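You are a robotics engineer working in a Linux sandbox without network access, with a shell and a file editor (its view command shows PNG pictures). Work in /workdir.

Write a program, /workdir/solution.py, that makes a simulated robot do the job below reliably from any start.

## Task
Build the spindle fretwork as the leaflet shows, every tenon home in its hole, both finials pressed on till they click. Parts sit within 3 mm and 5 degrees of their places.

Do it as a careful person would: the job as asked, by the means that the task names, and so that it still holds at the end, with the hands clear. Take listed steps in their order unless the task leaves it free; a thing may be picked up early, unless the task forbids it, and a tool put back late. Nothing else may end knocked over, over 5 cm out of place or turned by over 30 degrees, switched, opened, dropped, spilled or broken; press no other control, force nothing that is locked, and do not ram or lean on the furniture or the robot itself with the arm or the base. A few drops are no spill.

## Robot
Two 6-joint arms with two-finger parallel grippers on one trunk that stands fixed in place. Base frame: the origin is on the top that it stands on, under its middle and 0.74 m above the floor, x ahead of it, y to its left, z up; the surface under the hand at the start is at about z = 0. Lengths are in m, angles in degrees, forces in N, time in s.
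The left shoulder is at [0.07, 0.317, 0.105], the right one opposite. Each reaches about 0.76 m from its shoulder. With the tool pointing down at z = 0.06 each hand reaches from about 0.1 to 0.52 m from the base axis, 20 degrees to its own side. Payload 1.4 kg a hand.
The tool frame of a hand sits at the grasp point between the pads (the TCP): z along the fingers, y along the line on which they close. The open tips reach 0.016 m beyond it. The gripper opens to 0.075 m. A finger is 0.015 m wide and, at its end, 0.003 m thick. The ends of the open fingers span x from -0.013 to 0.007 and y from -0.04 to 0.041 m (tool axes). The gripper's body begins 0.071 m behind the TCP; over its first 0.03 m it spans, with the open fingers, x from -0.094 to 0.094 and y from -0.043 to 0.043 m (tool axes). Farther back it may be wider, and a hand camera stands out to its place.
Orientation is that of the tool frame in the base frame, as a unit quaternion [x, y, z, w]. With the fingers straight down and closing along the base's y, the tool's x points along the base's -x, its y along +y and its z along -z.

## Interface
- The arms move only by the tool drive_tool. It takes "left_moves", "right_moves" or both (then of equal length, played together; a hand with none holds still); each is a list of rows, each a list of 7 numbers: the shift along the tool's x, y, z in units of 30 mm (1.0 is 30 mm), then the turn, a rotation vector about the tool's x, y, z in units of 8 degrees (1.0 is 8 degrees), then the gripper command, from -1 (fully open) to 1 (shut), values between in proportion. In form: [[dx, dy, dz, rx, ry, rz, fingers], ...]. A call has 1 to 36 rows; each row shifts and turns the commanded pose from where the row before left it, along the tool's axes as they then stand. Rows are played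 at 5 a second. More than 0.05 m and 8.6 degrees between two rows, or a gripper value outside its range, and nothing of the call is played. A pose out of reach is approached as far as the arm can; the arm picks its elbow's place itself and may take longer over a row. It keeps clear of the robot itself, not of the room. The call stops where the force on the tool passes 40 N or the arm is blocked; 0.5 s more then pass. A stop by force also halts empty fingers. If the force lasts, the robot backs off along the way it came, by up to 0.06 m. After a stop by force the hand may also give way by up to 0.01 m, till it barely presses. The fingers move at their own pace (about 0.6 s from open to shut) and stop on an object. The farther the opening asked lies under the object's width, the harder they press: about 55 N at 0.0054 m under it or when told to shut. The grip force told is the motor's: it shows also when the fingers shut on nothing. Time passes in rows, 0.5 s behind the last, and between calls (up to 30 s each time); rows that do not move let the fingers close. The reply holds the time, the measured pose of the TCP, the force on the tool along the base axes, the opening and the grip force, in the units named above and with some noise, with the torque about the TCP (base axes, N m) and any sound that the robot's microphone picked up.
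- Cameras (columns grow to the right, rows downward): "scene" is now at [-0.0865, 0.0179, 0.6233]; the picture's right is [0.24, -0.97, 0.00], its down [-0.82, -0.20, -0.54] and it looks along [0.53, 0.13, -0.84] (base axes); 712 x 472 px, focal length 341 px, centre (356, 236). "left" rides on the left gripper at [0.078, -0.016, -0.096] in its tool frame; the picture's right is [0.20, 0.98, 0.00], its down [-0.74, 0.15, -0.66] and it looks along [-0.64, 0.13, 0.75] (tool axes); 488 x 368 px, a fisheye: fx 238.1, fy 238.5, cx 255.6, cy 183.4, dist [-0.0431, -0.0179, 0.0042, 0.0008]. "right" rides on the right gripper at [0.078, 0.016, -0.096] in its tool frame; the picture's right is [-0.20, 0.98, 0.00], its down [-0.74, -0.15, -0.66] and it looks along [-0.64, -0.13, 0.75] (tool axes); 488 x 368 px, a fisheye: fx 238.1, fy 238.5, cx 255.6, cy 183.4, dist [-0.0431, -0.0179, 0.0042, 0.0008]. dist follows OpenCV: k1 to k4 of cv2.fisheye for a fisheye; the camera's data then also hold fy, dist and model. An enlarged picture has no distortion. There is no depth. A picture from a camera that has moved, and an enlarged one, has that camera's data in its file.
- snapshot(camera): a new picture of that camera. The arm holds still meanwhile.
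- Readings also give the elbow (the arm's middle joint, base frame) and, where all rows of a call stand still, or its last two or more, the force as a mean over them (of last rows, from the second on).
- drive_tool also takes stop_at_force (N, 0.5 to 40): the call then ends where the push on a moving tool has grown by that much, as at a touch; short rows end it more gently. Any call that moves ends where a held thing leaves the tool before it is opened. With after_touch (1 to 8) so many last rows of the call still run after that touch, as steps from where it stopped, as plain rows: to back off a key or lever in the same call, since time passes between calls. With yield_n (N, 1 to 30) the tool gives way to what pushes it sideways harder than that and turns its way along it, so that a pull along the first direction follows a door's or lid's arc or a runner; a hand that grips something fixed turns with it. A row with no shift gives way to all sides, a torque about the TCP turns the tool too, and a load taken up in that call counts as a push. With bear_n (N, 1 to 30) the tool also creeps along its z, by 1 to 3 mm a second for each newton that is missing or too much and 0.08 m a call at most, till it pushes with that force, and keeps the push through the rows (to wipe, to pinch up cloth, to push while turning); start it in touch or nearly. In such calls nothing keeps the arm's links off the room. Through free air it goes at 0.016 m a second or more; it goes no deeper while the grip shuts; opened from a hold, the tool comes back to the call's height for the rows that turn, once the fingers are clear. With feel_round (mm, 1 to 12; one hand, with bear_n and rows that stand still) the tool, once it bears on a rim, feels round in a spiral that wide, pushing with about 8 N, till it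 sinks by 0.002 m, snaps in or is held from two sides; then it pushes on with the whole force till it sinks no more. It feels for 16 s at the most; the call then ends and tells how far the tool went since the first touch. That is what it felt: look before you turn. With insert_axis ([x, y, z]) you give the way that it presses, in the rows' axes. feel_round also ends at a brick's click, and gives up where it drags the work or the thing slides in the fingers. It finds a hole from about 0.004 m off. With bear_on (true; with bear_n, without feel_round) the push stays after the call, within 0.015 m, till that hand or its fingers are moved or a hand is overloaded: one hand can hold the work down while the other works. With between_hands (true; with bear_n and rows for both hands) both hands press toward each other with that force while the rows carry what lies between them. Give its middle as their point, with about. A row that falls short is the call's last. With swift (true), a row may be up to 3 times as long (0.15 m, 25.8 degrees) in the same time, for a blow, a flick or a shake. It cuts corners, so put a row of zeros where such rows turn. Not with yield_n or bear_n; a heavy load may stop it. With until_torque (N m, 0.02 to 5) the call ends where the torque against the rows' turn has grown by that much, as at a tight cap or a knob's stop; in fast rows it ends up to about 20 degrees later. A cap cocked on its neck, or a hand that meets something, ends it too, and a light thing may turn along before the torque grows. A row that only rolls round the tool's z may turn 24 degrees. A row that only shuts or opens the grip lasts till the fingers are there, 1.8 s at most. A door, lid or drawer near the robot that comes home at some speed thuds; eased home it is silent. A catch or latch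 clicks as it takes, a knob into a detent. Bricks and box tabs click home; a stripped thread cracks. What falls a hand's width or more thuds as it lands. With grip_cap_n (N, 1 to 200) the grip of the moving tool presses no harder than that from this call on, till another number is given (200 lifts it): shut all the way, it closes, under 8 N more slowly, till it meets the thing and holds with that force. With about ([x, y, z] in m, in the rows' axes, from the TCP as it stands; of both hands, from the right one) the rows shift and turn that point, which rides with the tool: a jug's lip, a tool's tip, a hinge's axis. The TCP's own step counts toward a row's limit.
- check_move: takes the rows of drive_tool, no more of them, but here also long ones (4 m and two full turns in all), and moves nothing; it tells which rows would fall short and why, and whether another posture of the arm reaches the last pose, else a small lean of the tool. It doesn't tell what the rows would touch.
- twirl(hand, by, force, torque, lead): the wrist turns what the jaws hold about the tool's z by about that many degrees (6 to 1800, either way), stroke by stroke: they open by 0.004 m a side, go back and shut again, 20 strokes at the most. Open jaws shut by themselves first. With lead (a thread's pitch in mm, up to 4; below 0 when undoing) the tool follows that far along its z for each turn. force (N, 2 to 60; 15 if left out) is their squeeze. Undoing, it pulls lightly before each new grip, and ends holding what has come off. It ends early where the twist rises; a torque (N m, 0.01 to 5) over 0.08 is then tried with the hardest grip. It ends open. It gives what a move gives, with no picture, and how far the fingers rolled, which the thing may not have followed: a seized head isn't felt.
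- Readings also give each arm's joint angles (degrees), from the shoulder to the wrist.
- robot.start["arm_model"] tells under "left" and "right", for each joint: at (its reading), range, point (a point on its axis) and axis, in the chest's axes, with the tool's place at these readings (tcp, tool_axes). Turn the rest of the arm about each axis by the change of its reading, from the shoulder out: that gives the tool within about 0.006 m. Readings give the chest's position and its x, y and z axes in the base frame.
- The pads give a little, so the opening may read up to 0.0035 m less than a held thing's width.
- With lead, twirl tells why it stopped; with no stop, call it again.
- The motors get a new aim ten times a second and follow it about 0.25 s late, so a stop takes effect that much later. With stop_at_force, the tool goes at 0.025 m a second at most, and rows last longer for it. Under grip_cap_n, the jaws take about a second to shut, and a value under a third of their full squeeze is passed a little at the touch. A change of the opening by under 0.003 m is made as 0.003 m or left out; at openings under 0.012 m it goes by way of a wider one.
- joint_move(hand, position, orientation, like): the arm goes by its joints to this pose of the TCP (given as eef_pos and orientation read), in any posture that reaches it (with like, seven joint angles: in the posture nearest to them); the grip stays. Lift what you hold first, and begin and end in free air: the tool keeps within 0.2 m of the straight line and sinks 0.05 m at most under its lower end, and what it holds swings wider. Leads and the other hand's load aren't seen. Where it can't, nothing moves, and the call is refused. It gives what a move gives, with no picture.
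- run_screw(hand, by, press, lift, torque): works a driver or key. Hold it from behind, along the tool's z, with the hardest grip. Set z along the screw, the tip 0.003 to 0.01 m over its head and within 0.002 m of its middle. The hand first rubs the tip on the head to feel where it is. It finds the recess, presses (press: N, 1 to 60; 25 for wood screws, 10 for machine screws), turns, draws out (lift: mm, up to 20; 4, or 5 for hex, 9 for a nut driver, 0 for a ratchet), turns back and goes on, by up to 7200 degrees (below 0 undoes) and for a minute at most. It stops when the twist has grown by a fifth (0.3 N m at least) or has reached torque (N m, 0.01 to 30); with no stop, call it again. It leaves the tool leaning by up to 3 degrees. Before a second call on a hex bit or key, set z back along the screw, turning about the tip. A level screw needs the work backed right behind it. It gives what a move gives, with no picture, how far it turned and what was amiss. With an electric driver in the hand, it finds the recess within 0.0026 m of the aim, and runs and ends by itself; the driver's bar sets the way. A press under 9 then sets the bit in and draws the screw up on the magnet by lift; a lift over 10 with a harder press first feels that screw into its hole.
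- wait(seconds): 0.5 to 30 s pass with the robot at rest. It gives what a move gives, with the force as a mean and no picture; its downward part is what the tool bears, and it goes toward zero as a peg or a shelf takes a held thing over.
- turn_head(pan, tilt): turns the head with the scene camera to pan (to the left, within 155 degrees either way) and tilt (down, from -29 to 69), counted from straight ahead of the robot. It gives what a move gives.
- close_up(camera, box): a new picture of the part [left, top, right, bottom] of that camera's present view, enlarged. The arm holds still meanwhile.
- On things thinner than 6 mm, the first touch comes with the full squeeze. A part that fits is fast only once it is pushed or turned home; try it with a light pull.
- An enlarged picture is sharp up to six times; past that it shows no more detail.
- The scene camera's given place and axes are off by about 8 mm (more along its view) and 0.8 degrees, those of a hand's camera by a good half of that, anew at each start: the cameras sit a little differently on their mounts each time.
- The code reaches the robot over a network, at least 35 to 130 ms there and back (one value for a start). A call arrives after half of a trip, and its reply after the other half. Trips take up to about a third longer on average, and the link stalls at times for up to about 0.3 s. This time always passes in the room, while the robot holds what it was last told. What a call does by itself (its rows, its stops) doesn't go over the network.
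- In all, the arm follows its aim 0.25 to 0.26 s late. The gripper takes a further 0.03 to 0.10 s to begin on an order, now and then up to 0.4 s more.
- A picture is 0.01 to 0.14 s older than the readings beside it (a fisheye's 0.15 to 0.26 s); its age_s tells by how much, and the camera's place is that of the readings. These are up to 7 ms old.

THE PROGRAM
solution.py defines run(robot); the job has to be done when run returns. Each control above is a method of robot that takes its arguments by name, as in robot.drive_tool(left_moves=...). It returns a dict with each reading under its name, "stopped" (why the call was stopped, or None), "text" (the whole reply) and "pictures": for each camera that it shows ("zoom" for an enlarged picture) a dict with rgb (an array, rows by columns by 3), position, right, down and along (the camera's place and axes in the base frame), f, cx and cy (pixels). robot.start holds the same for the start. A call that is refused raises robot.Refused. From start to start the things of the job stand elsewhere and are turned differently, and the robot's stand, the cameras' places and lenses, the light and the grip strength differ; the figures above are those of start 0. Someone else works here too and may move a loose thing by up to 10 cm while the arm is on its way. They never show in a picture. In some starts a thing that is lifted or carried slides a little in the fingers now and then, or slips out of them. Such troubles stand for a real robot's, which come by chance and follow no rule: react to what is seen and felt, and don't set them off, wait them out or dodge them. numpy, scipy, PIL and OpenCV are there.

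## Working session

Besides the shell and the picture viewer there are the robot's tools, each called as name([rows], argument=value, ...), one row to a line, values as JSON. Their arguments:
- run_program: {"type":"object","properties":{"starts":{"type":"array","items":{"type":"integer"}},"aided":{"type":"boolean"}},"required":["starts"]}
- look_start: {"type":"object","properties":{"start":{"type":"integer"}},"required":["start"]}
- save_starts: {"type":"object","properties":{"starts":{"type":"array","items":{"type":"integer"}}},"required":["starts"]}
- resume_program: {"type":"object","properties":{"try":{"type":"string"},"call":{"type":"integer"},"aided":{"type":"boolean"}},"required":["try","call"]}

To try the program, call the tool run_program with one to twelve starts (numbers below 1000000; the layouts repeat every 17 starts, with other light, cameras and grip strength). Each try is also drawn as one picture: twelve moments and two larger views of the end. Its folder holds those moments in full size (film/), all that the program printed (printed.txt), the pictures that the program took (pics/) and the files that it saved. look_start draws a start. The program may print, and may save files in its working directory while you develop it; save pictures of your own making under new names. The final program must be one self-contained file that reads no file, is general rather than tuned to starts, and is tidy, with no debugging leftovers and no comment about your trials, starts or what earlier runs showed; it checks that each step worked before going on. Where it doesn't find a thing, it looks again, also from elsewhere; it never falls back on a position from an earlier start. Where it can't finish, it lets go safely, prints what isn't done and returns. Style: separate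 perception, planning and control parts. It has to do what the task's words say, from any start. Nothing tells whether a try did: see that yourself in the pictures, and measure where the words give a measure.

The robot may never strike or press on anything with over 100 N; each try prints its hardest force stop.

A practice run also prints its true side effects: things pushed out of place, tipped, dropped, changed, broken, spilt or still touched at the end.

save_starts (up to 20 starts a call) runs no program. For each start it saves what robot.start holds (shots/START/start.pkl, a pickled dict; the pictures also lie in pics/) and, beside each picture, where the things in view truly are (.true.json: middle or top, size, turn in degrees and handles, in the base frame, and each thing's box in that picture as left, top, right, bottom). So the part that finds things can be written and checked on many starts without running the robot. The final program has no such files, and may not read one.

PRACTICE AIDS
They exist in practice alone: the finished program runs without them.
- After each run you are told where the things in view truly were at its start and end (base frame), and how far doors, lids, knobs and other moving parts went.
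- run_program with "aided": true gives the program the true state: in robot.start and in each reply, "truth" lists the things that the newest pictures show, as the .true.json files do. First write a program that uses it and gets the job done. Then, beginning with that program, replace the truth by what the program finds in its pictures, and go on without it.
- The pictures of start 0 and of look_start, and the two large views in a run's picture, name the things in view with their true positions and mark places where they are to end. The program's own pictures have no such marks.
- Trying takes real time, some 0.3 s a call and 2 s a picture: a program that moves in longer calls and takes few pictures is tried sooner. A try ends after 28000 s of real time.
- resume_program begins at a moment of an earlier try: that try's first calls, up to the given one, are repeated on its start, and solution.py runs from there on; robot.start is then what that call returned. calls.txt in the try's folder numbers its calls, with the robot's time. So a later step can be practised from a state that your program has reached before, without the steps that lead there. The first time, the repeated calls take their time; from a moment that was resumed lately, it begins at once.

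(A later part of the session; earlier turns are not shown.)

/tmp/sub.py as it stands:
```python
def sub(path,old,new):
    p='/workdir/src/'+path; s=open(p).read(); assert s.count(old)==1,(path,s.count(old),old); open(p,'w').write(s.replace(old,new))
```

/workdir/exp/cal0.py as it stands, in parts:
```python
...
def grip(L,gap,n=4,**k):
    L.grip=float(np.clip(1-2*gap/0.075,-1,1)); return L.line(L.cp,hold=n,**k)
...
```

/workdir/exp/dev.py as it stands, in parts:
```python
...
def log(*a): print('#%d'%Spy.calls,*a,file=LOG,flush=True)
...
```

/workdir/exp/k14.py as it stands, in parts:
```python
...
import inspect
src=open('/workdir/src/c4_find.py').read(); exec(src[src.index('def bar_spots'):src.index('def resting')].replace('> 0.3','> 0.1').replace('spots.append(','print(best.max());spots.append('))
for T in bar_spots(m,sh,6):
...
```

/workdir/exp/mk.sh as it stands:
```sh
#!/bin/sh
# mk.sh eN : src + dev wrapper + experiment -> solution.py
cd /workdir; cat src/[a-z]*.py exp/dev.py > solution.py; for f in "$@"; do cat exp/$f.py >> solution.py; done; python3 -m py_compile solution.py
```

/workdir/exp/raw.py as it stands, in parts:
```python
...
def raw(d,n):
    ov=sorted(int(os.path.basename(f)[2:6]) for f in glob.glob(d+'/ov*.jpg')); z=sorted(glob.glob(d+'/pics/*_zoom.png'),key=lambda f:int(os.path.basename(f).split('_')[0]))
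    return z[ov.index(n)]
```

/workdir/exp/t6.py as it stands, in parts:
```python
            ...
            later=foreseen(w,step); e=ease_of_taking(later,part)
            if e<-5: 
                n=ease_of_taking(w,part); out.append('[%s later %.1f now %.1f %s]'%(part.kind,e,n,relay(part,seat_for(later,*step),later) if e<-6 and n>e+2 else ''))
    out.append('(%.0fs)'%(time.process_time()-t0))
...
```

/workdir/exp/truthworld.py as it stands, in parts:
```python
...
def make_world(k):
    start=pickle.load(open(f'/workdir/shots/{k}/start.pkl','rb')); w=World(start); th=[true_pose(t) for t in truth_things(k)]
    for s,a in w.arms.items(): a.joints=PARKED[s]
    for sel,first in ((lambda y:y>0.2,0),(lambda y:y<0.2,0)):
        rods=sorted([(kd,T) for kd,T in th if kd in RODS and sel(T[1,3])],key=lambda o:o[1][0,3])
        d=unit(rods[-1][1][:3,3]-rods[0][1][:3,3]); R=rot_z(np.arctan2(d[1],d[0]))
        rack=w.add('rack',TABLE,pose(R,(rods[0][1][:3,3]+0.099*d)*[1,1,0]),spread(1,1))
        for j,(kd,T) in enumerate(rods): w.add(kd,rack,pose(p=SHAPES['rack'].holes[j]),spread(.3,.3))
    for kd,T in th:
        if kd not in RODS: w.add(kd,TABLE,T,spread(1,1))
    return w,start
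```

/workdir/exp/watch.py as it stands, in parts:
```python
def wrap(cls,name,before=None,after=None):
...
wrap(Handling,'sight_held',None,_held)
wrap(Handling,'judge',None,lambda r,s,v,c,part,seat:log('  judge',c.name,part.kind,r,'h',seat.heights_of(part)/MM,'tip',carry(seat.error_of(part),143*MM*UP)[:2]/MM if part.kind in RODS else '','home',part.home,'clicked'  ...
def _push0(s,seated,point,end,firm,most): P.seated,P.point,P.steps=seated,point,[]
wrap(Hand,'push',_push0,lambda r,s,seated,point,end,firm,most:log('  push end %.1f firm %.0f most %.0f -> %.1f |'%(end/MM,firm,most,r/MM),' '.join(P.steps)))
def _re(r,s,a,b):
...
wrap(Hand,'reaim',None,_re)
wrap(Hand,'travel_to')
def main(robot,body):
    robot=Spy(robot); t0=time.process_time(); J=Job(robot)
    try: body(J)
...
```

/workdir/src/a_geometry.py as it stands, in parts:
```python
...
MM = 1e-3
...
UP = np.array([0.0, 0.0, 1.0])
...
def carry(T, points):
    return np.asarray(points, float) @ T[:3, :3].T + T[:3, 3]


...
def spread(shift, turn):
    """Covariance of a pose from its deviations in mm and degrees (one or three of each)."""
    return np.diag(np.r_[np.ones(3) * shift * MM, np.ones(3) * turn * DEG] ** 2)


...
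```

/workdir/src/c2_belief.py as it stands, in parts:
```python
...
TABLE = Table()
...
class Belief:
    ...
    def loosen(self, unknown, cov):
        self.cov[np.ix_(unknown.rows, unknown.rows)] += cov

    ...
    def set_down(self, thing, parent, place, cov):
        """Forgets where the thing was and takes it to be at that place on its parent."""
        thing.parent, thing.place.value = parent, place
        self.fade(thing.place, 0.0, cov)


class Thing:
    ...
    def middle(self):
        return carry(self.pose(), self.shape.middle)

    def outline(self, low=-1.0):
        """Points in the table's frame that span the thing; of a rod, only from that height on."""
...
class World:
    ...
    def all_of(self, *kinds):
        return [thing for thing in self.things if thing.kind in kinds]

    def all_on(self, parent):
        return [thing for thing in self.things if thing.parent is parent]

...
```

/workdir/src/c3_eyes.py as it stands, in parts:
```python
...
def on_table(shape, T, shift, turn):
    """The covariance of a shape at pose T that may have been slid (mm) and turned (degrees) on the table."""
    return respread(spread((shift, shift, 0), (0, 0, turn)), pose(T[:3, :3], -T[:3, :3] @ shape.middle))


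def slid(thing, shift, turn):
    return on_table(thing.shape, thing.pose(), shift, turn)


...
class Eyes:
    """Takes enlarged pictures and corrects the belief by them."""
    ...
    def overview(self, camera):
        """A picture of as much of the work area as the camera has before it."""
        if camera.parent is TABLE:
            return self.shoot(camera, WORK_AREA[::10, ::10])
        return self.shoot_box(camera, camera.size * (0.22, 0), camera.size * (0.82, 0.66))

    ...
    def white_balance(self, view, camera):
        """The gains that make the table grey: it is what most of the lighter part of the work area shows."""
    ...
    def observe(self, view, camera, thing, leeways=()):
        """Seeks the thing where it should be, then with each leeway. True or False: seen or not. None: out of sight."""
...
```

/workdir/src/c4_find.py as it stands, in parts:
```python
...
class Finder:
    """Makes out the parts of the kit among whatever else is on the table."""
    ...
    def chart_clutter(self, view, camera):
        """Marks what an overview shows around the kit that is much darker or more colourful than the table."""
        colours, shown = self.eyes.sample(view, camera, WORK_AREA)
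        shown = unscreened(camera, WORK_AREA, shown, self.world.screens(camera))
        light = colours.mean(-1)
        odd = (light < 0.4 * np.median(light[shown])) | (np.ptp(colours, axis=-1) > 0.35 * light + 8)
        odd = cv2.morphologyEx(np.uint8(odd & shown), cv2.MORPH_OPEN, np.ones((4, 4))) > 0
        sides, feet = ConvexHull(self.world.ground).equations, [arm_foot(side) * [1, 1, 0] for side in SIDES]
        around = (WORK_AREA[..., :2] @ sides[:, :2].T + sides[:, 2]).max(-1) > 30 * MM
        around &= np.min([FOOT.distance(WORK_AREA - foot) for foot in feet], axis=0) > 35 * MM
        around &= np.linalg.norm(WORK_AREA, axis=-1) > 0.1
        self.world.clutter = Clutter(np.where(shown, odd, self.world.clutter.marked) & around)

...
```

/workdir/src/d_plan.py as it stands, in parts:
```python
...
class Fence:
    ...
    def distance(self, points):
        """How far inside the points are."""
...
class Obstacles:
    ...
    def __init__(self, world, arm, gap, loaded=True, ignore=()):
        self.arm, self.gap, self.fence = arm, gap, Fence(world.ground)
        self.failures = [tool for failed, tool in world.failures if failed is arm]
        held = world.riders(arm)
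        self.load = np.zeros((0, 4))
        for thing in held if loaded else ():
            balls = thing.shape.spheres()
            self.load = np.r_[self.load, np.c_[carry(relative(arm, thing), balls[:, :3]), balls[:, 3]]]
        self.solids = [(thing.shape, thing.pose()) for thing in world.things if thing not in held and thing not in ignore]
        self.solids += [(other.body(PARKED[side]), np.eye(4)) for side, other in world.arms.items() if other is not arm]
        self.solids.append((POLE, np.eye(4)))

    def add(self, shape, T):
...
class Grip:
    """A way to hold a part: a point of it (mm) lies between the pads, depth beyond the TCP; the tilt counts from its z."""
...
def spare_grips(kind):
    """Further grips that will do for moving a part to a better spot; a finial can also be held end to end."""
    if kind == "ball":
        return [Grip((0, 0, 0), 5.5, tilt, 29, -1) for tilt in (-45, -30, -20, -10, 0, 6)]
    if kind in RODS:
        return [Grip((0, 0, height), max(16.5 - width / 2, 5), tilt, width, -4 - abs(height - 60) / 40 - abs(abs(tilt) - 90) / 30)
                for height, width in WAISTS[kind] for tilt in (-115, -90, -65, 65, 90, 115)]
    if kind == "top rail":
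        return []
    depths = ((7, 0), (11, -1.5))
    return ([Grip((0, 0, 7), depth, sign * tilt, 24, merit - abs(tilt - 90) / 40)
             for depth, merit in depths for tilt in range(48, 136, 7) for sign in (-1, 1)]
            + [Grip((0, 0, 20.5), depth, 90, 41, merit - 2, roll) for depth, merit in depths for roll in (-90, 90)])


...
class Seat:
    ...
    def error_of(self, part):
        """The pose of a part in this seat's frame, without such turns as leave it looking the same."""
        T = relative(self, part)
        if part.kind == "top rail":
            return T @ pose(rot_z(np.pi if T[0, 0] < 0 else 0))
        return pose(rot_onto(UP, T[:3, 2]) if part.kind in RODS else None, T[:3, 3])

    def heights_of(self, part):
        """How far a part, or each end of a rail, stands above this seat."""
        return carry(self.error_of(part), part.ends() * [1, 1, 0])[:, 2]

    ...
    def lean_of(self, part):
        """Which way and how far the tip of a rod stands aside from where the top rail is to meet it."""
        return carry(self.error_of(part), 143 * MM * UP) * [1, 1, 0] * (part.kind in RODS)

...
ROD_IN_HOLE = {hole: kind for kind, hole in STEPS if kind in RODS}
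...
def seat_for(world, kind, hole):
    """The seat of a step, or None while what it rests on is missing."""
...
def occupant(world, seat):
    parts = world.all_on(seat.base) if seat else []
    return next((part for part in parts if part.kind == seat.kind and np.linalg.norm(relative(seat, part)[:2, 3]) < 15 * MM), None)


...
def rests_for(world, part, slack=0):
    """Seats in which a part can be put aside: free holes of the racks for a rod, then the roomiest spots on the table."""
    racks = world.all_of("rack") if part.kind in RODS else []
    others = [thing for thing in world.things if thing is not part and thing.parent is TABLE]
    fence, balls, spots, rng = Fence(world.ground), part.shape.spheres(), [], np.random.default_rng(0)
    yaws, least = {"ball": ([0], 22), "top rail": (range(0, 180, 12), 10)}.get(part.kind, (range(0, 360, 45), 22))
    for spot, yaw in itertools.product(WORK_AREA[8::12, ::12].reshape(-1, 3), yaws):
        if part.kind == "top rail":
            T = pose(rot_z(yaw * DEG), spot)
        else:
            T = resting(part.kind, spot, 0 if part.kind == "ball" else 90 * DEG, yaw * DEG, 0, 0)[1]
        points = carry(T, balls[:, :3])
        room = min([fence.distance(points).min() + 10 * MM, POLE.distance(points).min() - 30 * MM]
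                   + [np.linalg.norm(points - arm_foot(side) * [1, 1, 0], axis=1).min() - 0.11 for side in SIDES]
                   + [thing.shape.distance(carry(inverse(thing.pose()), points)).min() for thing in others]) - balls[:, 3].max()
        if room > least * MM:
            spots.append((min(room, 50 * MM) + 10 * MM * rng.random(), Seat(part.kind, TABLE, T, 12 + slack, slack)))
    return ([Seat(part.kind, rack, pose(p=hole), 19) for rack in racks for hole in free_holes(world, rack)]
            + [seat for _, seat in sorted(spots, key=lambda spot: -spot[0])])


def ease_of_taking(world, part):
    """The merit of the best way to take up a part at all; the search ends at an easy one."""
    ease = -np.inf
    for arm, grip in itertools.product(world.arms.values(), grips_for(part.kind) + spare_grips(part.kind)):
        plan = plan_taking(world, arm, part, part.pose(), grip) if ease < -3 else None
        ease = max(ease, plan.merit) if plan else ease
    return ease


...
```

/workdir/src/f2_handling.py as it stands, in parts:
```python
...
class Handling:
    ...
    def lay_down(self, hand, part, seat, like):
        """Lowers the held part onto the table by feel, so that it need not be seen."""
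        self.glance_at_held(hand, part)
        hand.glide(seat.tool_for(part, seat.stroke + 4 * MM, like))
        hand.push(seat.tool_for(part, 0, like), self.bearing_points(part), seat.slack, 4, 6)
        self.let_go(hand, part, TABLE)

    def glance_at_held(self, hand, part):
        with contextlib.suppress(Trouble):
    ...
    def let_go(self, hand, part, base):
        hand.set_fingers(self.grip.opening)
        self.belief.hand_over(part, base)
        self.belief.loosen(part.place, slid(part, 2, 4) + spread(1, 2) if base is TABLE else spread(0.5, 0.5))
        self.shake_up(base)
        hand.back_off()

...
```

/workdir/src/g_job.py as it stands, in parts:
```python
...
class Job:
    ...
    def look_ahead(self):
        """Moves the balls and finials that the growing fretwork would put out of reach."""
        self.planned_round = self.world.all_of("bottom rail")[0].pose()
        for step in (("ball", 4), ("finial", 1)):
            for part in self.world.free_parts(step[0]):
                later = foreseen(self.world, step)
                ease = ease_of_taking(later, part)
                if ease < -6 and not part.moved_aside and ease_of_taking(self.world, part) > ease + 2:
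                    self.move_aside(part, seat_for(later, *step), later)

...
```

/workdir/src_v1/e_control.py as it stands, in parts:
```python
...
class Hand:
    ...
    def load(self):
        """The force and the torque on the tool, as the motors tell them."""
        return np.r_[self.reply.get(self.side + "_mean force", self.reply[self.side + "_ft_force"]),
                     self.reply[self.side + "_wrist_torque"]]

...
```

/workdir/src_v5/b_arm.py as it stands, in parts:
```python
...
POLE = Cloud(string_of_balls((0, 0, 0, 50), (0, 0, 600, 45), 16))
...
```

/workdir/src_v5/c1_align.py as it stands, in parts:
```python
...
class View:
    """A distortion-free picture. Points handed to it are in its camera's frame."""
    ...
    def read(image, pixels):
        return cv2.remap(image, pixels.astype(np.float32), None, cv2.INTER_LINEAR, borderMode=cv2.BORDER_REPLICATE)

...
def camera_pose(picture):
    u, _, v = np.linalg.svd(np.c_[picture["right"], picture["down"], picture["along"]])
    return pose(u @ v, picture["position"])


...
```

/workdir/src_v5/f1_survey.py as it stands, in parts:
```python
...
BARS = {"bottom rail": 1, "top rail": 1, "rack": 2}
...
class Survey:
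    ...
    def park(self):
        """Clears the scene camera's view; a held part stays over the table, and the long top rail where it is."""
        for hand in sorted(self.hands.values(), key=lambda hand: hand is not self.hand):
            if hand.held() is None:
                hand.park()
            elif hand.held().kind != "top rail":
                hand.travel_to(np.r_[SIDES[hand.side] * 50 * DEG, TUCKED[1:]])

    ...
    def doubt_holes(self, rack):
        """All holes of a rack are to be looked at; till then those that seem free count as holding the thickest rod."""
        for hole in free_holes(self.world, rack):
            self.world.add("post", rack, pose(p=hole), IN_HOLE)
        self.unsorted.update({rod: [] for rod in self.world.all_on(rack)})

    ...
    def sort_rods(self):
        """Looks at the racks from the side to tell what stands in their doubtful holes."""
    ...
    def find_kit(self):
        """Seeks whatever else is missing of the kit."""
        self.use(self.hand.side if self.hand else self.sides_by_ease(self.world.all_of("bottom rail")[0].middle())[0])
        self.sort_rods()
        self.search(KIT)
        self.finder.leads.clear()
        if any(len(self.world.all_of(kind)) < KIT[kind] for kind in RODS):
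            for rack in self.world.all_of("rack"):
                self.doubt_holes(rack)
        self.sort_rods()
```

```bash
cd /tmp && cat > e6.py <<'E'
from sub import sub
sub('c4_find.py',".max(-1) > 30 * MM\n        around &=",".max(-1) > 12 * MM\n        around &=")
sub('d_plan.py','''        self.solids.append((POLE, np.eye(4)))
''','''        self.solids += [(POLE, np.eye(4)), (world.clutter, np.eye(4))]
''')
sub('d_plan.py','''        room = min([fence.distance(points).min() + 10 * MM, POLE.distance(points).min() - 30 * MM]
''','''        room = min([fence.distance(points).min() + 10 * MM] + [odd.distance(points).min() - 30 * MM for odd in (POLE, world.clutter)]
''')
sub('d_plan.py','''    """Further grips that will do for moving a part to a better spot; a finial can also be held end to end."""''',
 '''    """Further grips that will do for moving a part to a better spot; at a pinch, a finial can be held end to end."""''')
sub('d_plan.py','for depth, merit in depths for tilt in range(48, 136, 7) for sign','for depth, merit in depths for tilt in range(34, 150, 7) for sign')
sub('d_plan.py','Grip((0, 0, 20.5), depth, 90, 41, merit - 2, roll)','Grip((0, 0, 20.5), depth, 90, 41, merit - 7, roll)')
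sub('d_plan.py','ease = max(ease, plan.merit) if plan else ease','ease = max(ease, plan.merit + grip.merit) if plan else ease')
sub('g_job.py','if ease < -6 and not part.moved_aside and ease_of_taking(self.world, part) > ease + 2:','if ease < -7 and not part.moved_aside and ease_of_taking(self.world, part) > ease - 0.5:')
sub('f1_survey.py','''        self.sort_rods()
''' .join(['''                self.doubt_holes(rack)
''','']),'''                self.doubt_holes(rack)
        self.sort_rods()
        self.park()
        self.finder.chart_clutter(self.eyes.overview(self.scene), self.scene)
''')
sub('f1_survey.py','"""Seeks whatever else is missing of the kit."""','"""Seeks whatever else is missing of the kit and notes what stands around it."""')
sub('f2_handling.py','''        self.let_go(hand, part, TABLE)
''','''        self.let_go(hand, part, TABLE)
        self.belief.set_down(part, TABLE, seat.place, on_table(part.shape, seat.place, 4, 5) + spread(0.5, 1.5))
''')
sub('f2_handling.py','''        self.belief.loosen(part.place, slid(part, 2, 4) + spread(1, 2) if base is TABLE else spread(0.5, 0.5))
''','''        self.belief.loosen(part.place, spread(0.5, 0.5))
''')
E
python3 e6.py; cd /workdir/exp; cat > k21.py <<'E'
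# store a clutter map for each layout from the first overview of an earlier run
from truthworld import *
from raw import raw
import os
out={}
for d in sorted(glob.glob('/workdir/runs/02[568]_start*')):
    k=int(d.split('start')[1])%17
    if k in out: continue
    w,start=make_world(k); p0=load(d+'/pics/000_scene.png'); sc=w.cameras['scene']; sc.lens=p0; sc.mount.value=camera_pose(p0)
    for t in w.all_on(TABLE): w.ground+=list(t.outline()[:,:2])
    eyes=Eyes(None,w); fd=Finder(eyes); n=min(int(os.path.basename(f)[2:6]) for f in glob.glob(d+'/ov*.jpg')); pic=load(raw(d,n))
    sc.balance=eyes.white_balance(View(pic,np.ones(3)),sc); v=View(pic,sc.balance)
    for b in w.all_on(TABLE):
        if b.kind in BARS: eyes.observe(v,sc,b)
    fd.chart_clutter(v,sc); out[k]=w.clutter.marked
    print(k,'nearest clutter to loose parts %.0f'%(min(w.clutter.distance(t.middle()[None])[0] for t in w.all_of('ball','finial'))/MM),end='; ')
pickle.dump(out,open('/workdir/exp/clutter.pkl','wb'))
E
OMP_NUM_THREADS=1 python3 k21.py
sed -i "s|    return w,start|    import os\n    if os.path.exists('/workdir/exp/clutter.pkl'): w.clutter=Clutter(pickle.load(open('/workdir/exp/clutter.pkl','rb'))[k])\n    return w,start|" truthworld.py
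sed -i 's/if e<-5: /if e<-6: /; s/if e<-6 and n>e+2 else/if e<-7 and n>e-.5 else/' t6.py
(OMP_NUM_THREADS=1 python3 t6.py 0 1 2 3 4 5 6 7 8 > /tmp/a.txt 2>&1 &  OMP_NUM_THREADS=1 python3 t6.py 9 10 11 12 13 14 15 16 > /tmp/b.txt 2>&1; wait); echo; cat /tmp/a.txt /tmp/b.txt | cut -c1-420
```

```text
15 nearest clutter to loose parts 88; 3 nearest clutter to loose parts 88; 4 nearest clutter to loose parts 101; 9 nearest clutter to loose parts 83; 0 nearest clutter to loose parts 48; 1 nearest clutter to loose parts 80; 2 nearest clutter to loose parts 33; 5 nearest clutter to loose parts 96; 6 nearest clutter to loose parts 100; 7 nearest clutter to loose parts 101; 8 nearest clutter to loose parts 100; 10 nearest clutter to loose parts 100; 11 nearest clutter to loose parts 101; 12 nearest clutter to loose parts 89; 13 nearest clutter to loose parts 101; 14 nearest clutter to loose parts 81; 16 nearest clutter to loose parts 101; 
0 (0s) ba2:L20(-2)+L37(-3) ba4:L25(-2)+L11(-0) ba6:L30(-3)+L37(-3) to4:L32@69(-6)+L20@21(-3) fi1:L80(-5)+L15(-3) fi7:L70(-5)+L17(-3) cpu 10
1 (1s) ba2:L20(-2)+L37(-4) ba4:L20(-2)+L11(-0) ba6:L30(-2)+L37(-4) to4:L20@-3(-3)+L20@-3(-1) fi1:R80(-6)+L15(-3) fi7:RELAY L-90(-1)[460. 190.]>L80(-4)+L24(-5) cpu 17
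2 (1s) ba2:L20(-2)+L37(-3) ba4:L20(-2)+L11(-0) ba6:L30(-3)+L37(-3) to4:L32@44(-5)+L-20@3(-2) fi1:RELAY L83(-1)[160. 141.]>L80(-3)+L15(-3) fi7:RELAY L104(-1)[176.  14.]>L80(-3)+L20(-4) cpu 20
3 [finial later -inf now -1.0 RELAY L-90(-1)[270. -90.]>] (12s) ba2:L20(-2)+L28(-4) ba4:L20(-2)+L11(-0) ba6:L20(-2)+L37(-3) to4:L32@119(-7)+L20@96(-4) fi1:L80(-6)+L15(-3) fi7:R90(-6)+L15(-3) cpu 20
4 [finial later -8.1 now -1.7 RELAY L76(-1)[  79. -120.]>] (8s) ba2:L20(-2)+L37(-3) ba4:L25(-2)+L11(-0) ba6:L25(-3)+L37(-3) to4:L32@44(-6)+L20@21(-3) fi1:L80(-5)+L15(-3) fi7:RELAY L90(-1)[160. 111.]>L80(-3)+L17(-3) cpu 23
5 (1s) ba2:L25(-2)+L37(-3) ba4:L36(-4)+L11(-0) ba6:R45(-6)+L37(-3) to4:L32@44(-5)+L-20@3(-3) fi1:L80(-4)+L15(-3) fi7:RELAY L104(-1)[176.  74.]>L80(-3)+L17(-4) cpu 16
6 (0s) ba2:L20(-2)+L37(-3) ba4:L20(-2)+L11(-0) ba6:L20(-2)+L37(-3) to4:L32@-5(-4)+L20@-3(-2) fi1:L80(-5)+L15(-3) fi7:RELAY R-70(-2)[210. 120.]>L80(-4)+L24(-5) cpu 16
7 (0s) ba2:L20(-2)+L37(-3) ba4:L20(-2)+L11(-0) ba6:L20(-2)+L37(-4) to4:L20@-3(-3)+L20@-3(-1) fi1:L80(-5)+L15(-3) fi7:L70(-4)+R15(-3) cpu 10
8 (1s) ba2:L20(-2)+L37(-3) ba4:L25(-2)+L11(-0) ba6:L25(-2)+L37(-3) to4:L32@44(-5)+L-20@3(-2) fi1:L90(-4)+L15(-3) fi7:R70(-5)+R15(-3) cpu 10
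9 (0s) ba2:L20(-2)+L37(-3) ba4:L20(-2)+L11(-0) ba6:L25(-2)+L37(-3) to4:L32@119(-8)+L-20@-71(-5) fi1:RELAY L97(-1)[130. 111.]>L80(-3)+L15(-3) fi7:RELAY L-62(-1)[146.  76.]>L80(-4)+L15(-3) cpu 20
10 (0s) ba2:L20(-2)+L37(-3) ba4:L20(-2)+L11(-1) ba6:L20(-2)+L37(-3) to4:L32@-5(-4)+L-20@3(-2) fi1:R80(-3)+L15(-3) fi7:RELAY L-70(-1)[234. 104.]>L80(-3)+R17(-3) cpu 15
11 (0s) ba2:L20(-2)+L37(-3) ba4:L20(-2)+L11(-0) ba6:L30(-3)+L37(-3) to4:L20@-3(-3)+L20@-3(-1) fi1:L80(-5)+L15(-3) fi7:RELAY L-90(-1)[430. 220.]>L80(-4)+L24(-5) cpu 15
12 (1s) ba2:L20(-2)+L37(-3) ba4:L20(-2)+L11(-1) ba6:R30(-3)+L37(-3) to4:L32@-5(-4)+L20@-3(-2) fi1:R80(-4)+L15(-3) fi7:RELAY L-62(-1)[116.  76.]>L80(-4)+R17(-3) cpu 16
13 (1s) ba2:L20(-2)+L37(-3) ba4:L20(-2)+L11(-0) ba6:RELAY L-10(-1)[160.  90.]>L20(-2)+L37(-3) to4:L32@-5(-4)+L20@-3(-2) fi1:R80(-4)+L15(-3) fi7:RELAY L111(-2)[160. 141.]>L80(-3)+L20(-4) cpu 21
14 (1s) ba2:L20(-2)+L37(-3) ba4:L20(-2)+L11(-0) ba6:L25(-2)+L37(-3) to4:L32@-5(-4)+L20@-3(-2) fi1:L80(-4)+L15(-3) fi7:R90(-5)+R20(-4) cpu 10
15 (1s) ba2:L20(-2)+L37(-3) ba4:L20(-2)+L11(-0) ba6:L12(-3)+L37(-3) to4:L20@71(-6)+L20@21(-3) fi1:RELAY L-70(-2)[400. 220.]>L80(-6)+L15(-3) fi7:RELAY R125(-2)[386.  76.]>L80(-3)+L17(-3) cpu 28
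16 (1s) ba2:L20(-2)+L37(-3) ba4:L20(-2)+L11(-0) ba6:L20(-2)+L37(-3) to4:L32@44(-5)+L20@-3(-2) fi1:R80(-3)+L15(-3) fi7:RELAY L90(-2)[130. 111.]>L80(-3)+L17(-3) cpu 16
```

```bash
cd /workdir && python3 - <<'E'
p='exp/watch.py'; s=open(p).read()
s=s.replace("def _push0(s,seated,point,end,firm,most):","def _push0(s,seated,point,end,firm,most,steps=50):").replace("lambda r,s,seated,point,end,firm,most:log","lambda r,s,seated,point,end,firm,most,steps=50:log")
s=s.replace("carry(seat.error_of(part),143*MM*UP)[:2]/MM if","seat.lean_of(part)[:2]/MM if")
s=s.replace("wrap(Hand,'travel_to')","""wrap(Hand,'travel_to')
wrap(Handling,'thread')
wrap(Handling,'lower_rail',None,lambda r,s,h,rail,seat,*a:log('  lowered',seat.heights_of(rail)/MM,'at',seat.error_of(rail)[:2,3]/MM,'leans',' '.join('%.1f,%.1f'%tuple(q.lean_of(occupant(s.world,q))[:2]/MM) for q in (seat_for(s.world,ROD_IN_HOLE[k],k) for k in range(1,8)))))""")
open(p,'w').write(s)
E
cp -r src src_v6; sh exp/mk.sh watch full && echo ok
```

```text
ok
```

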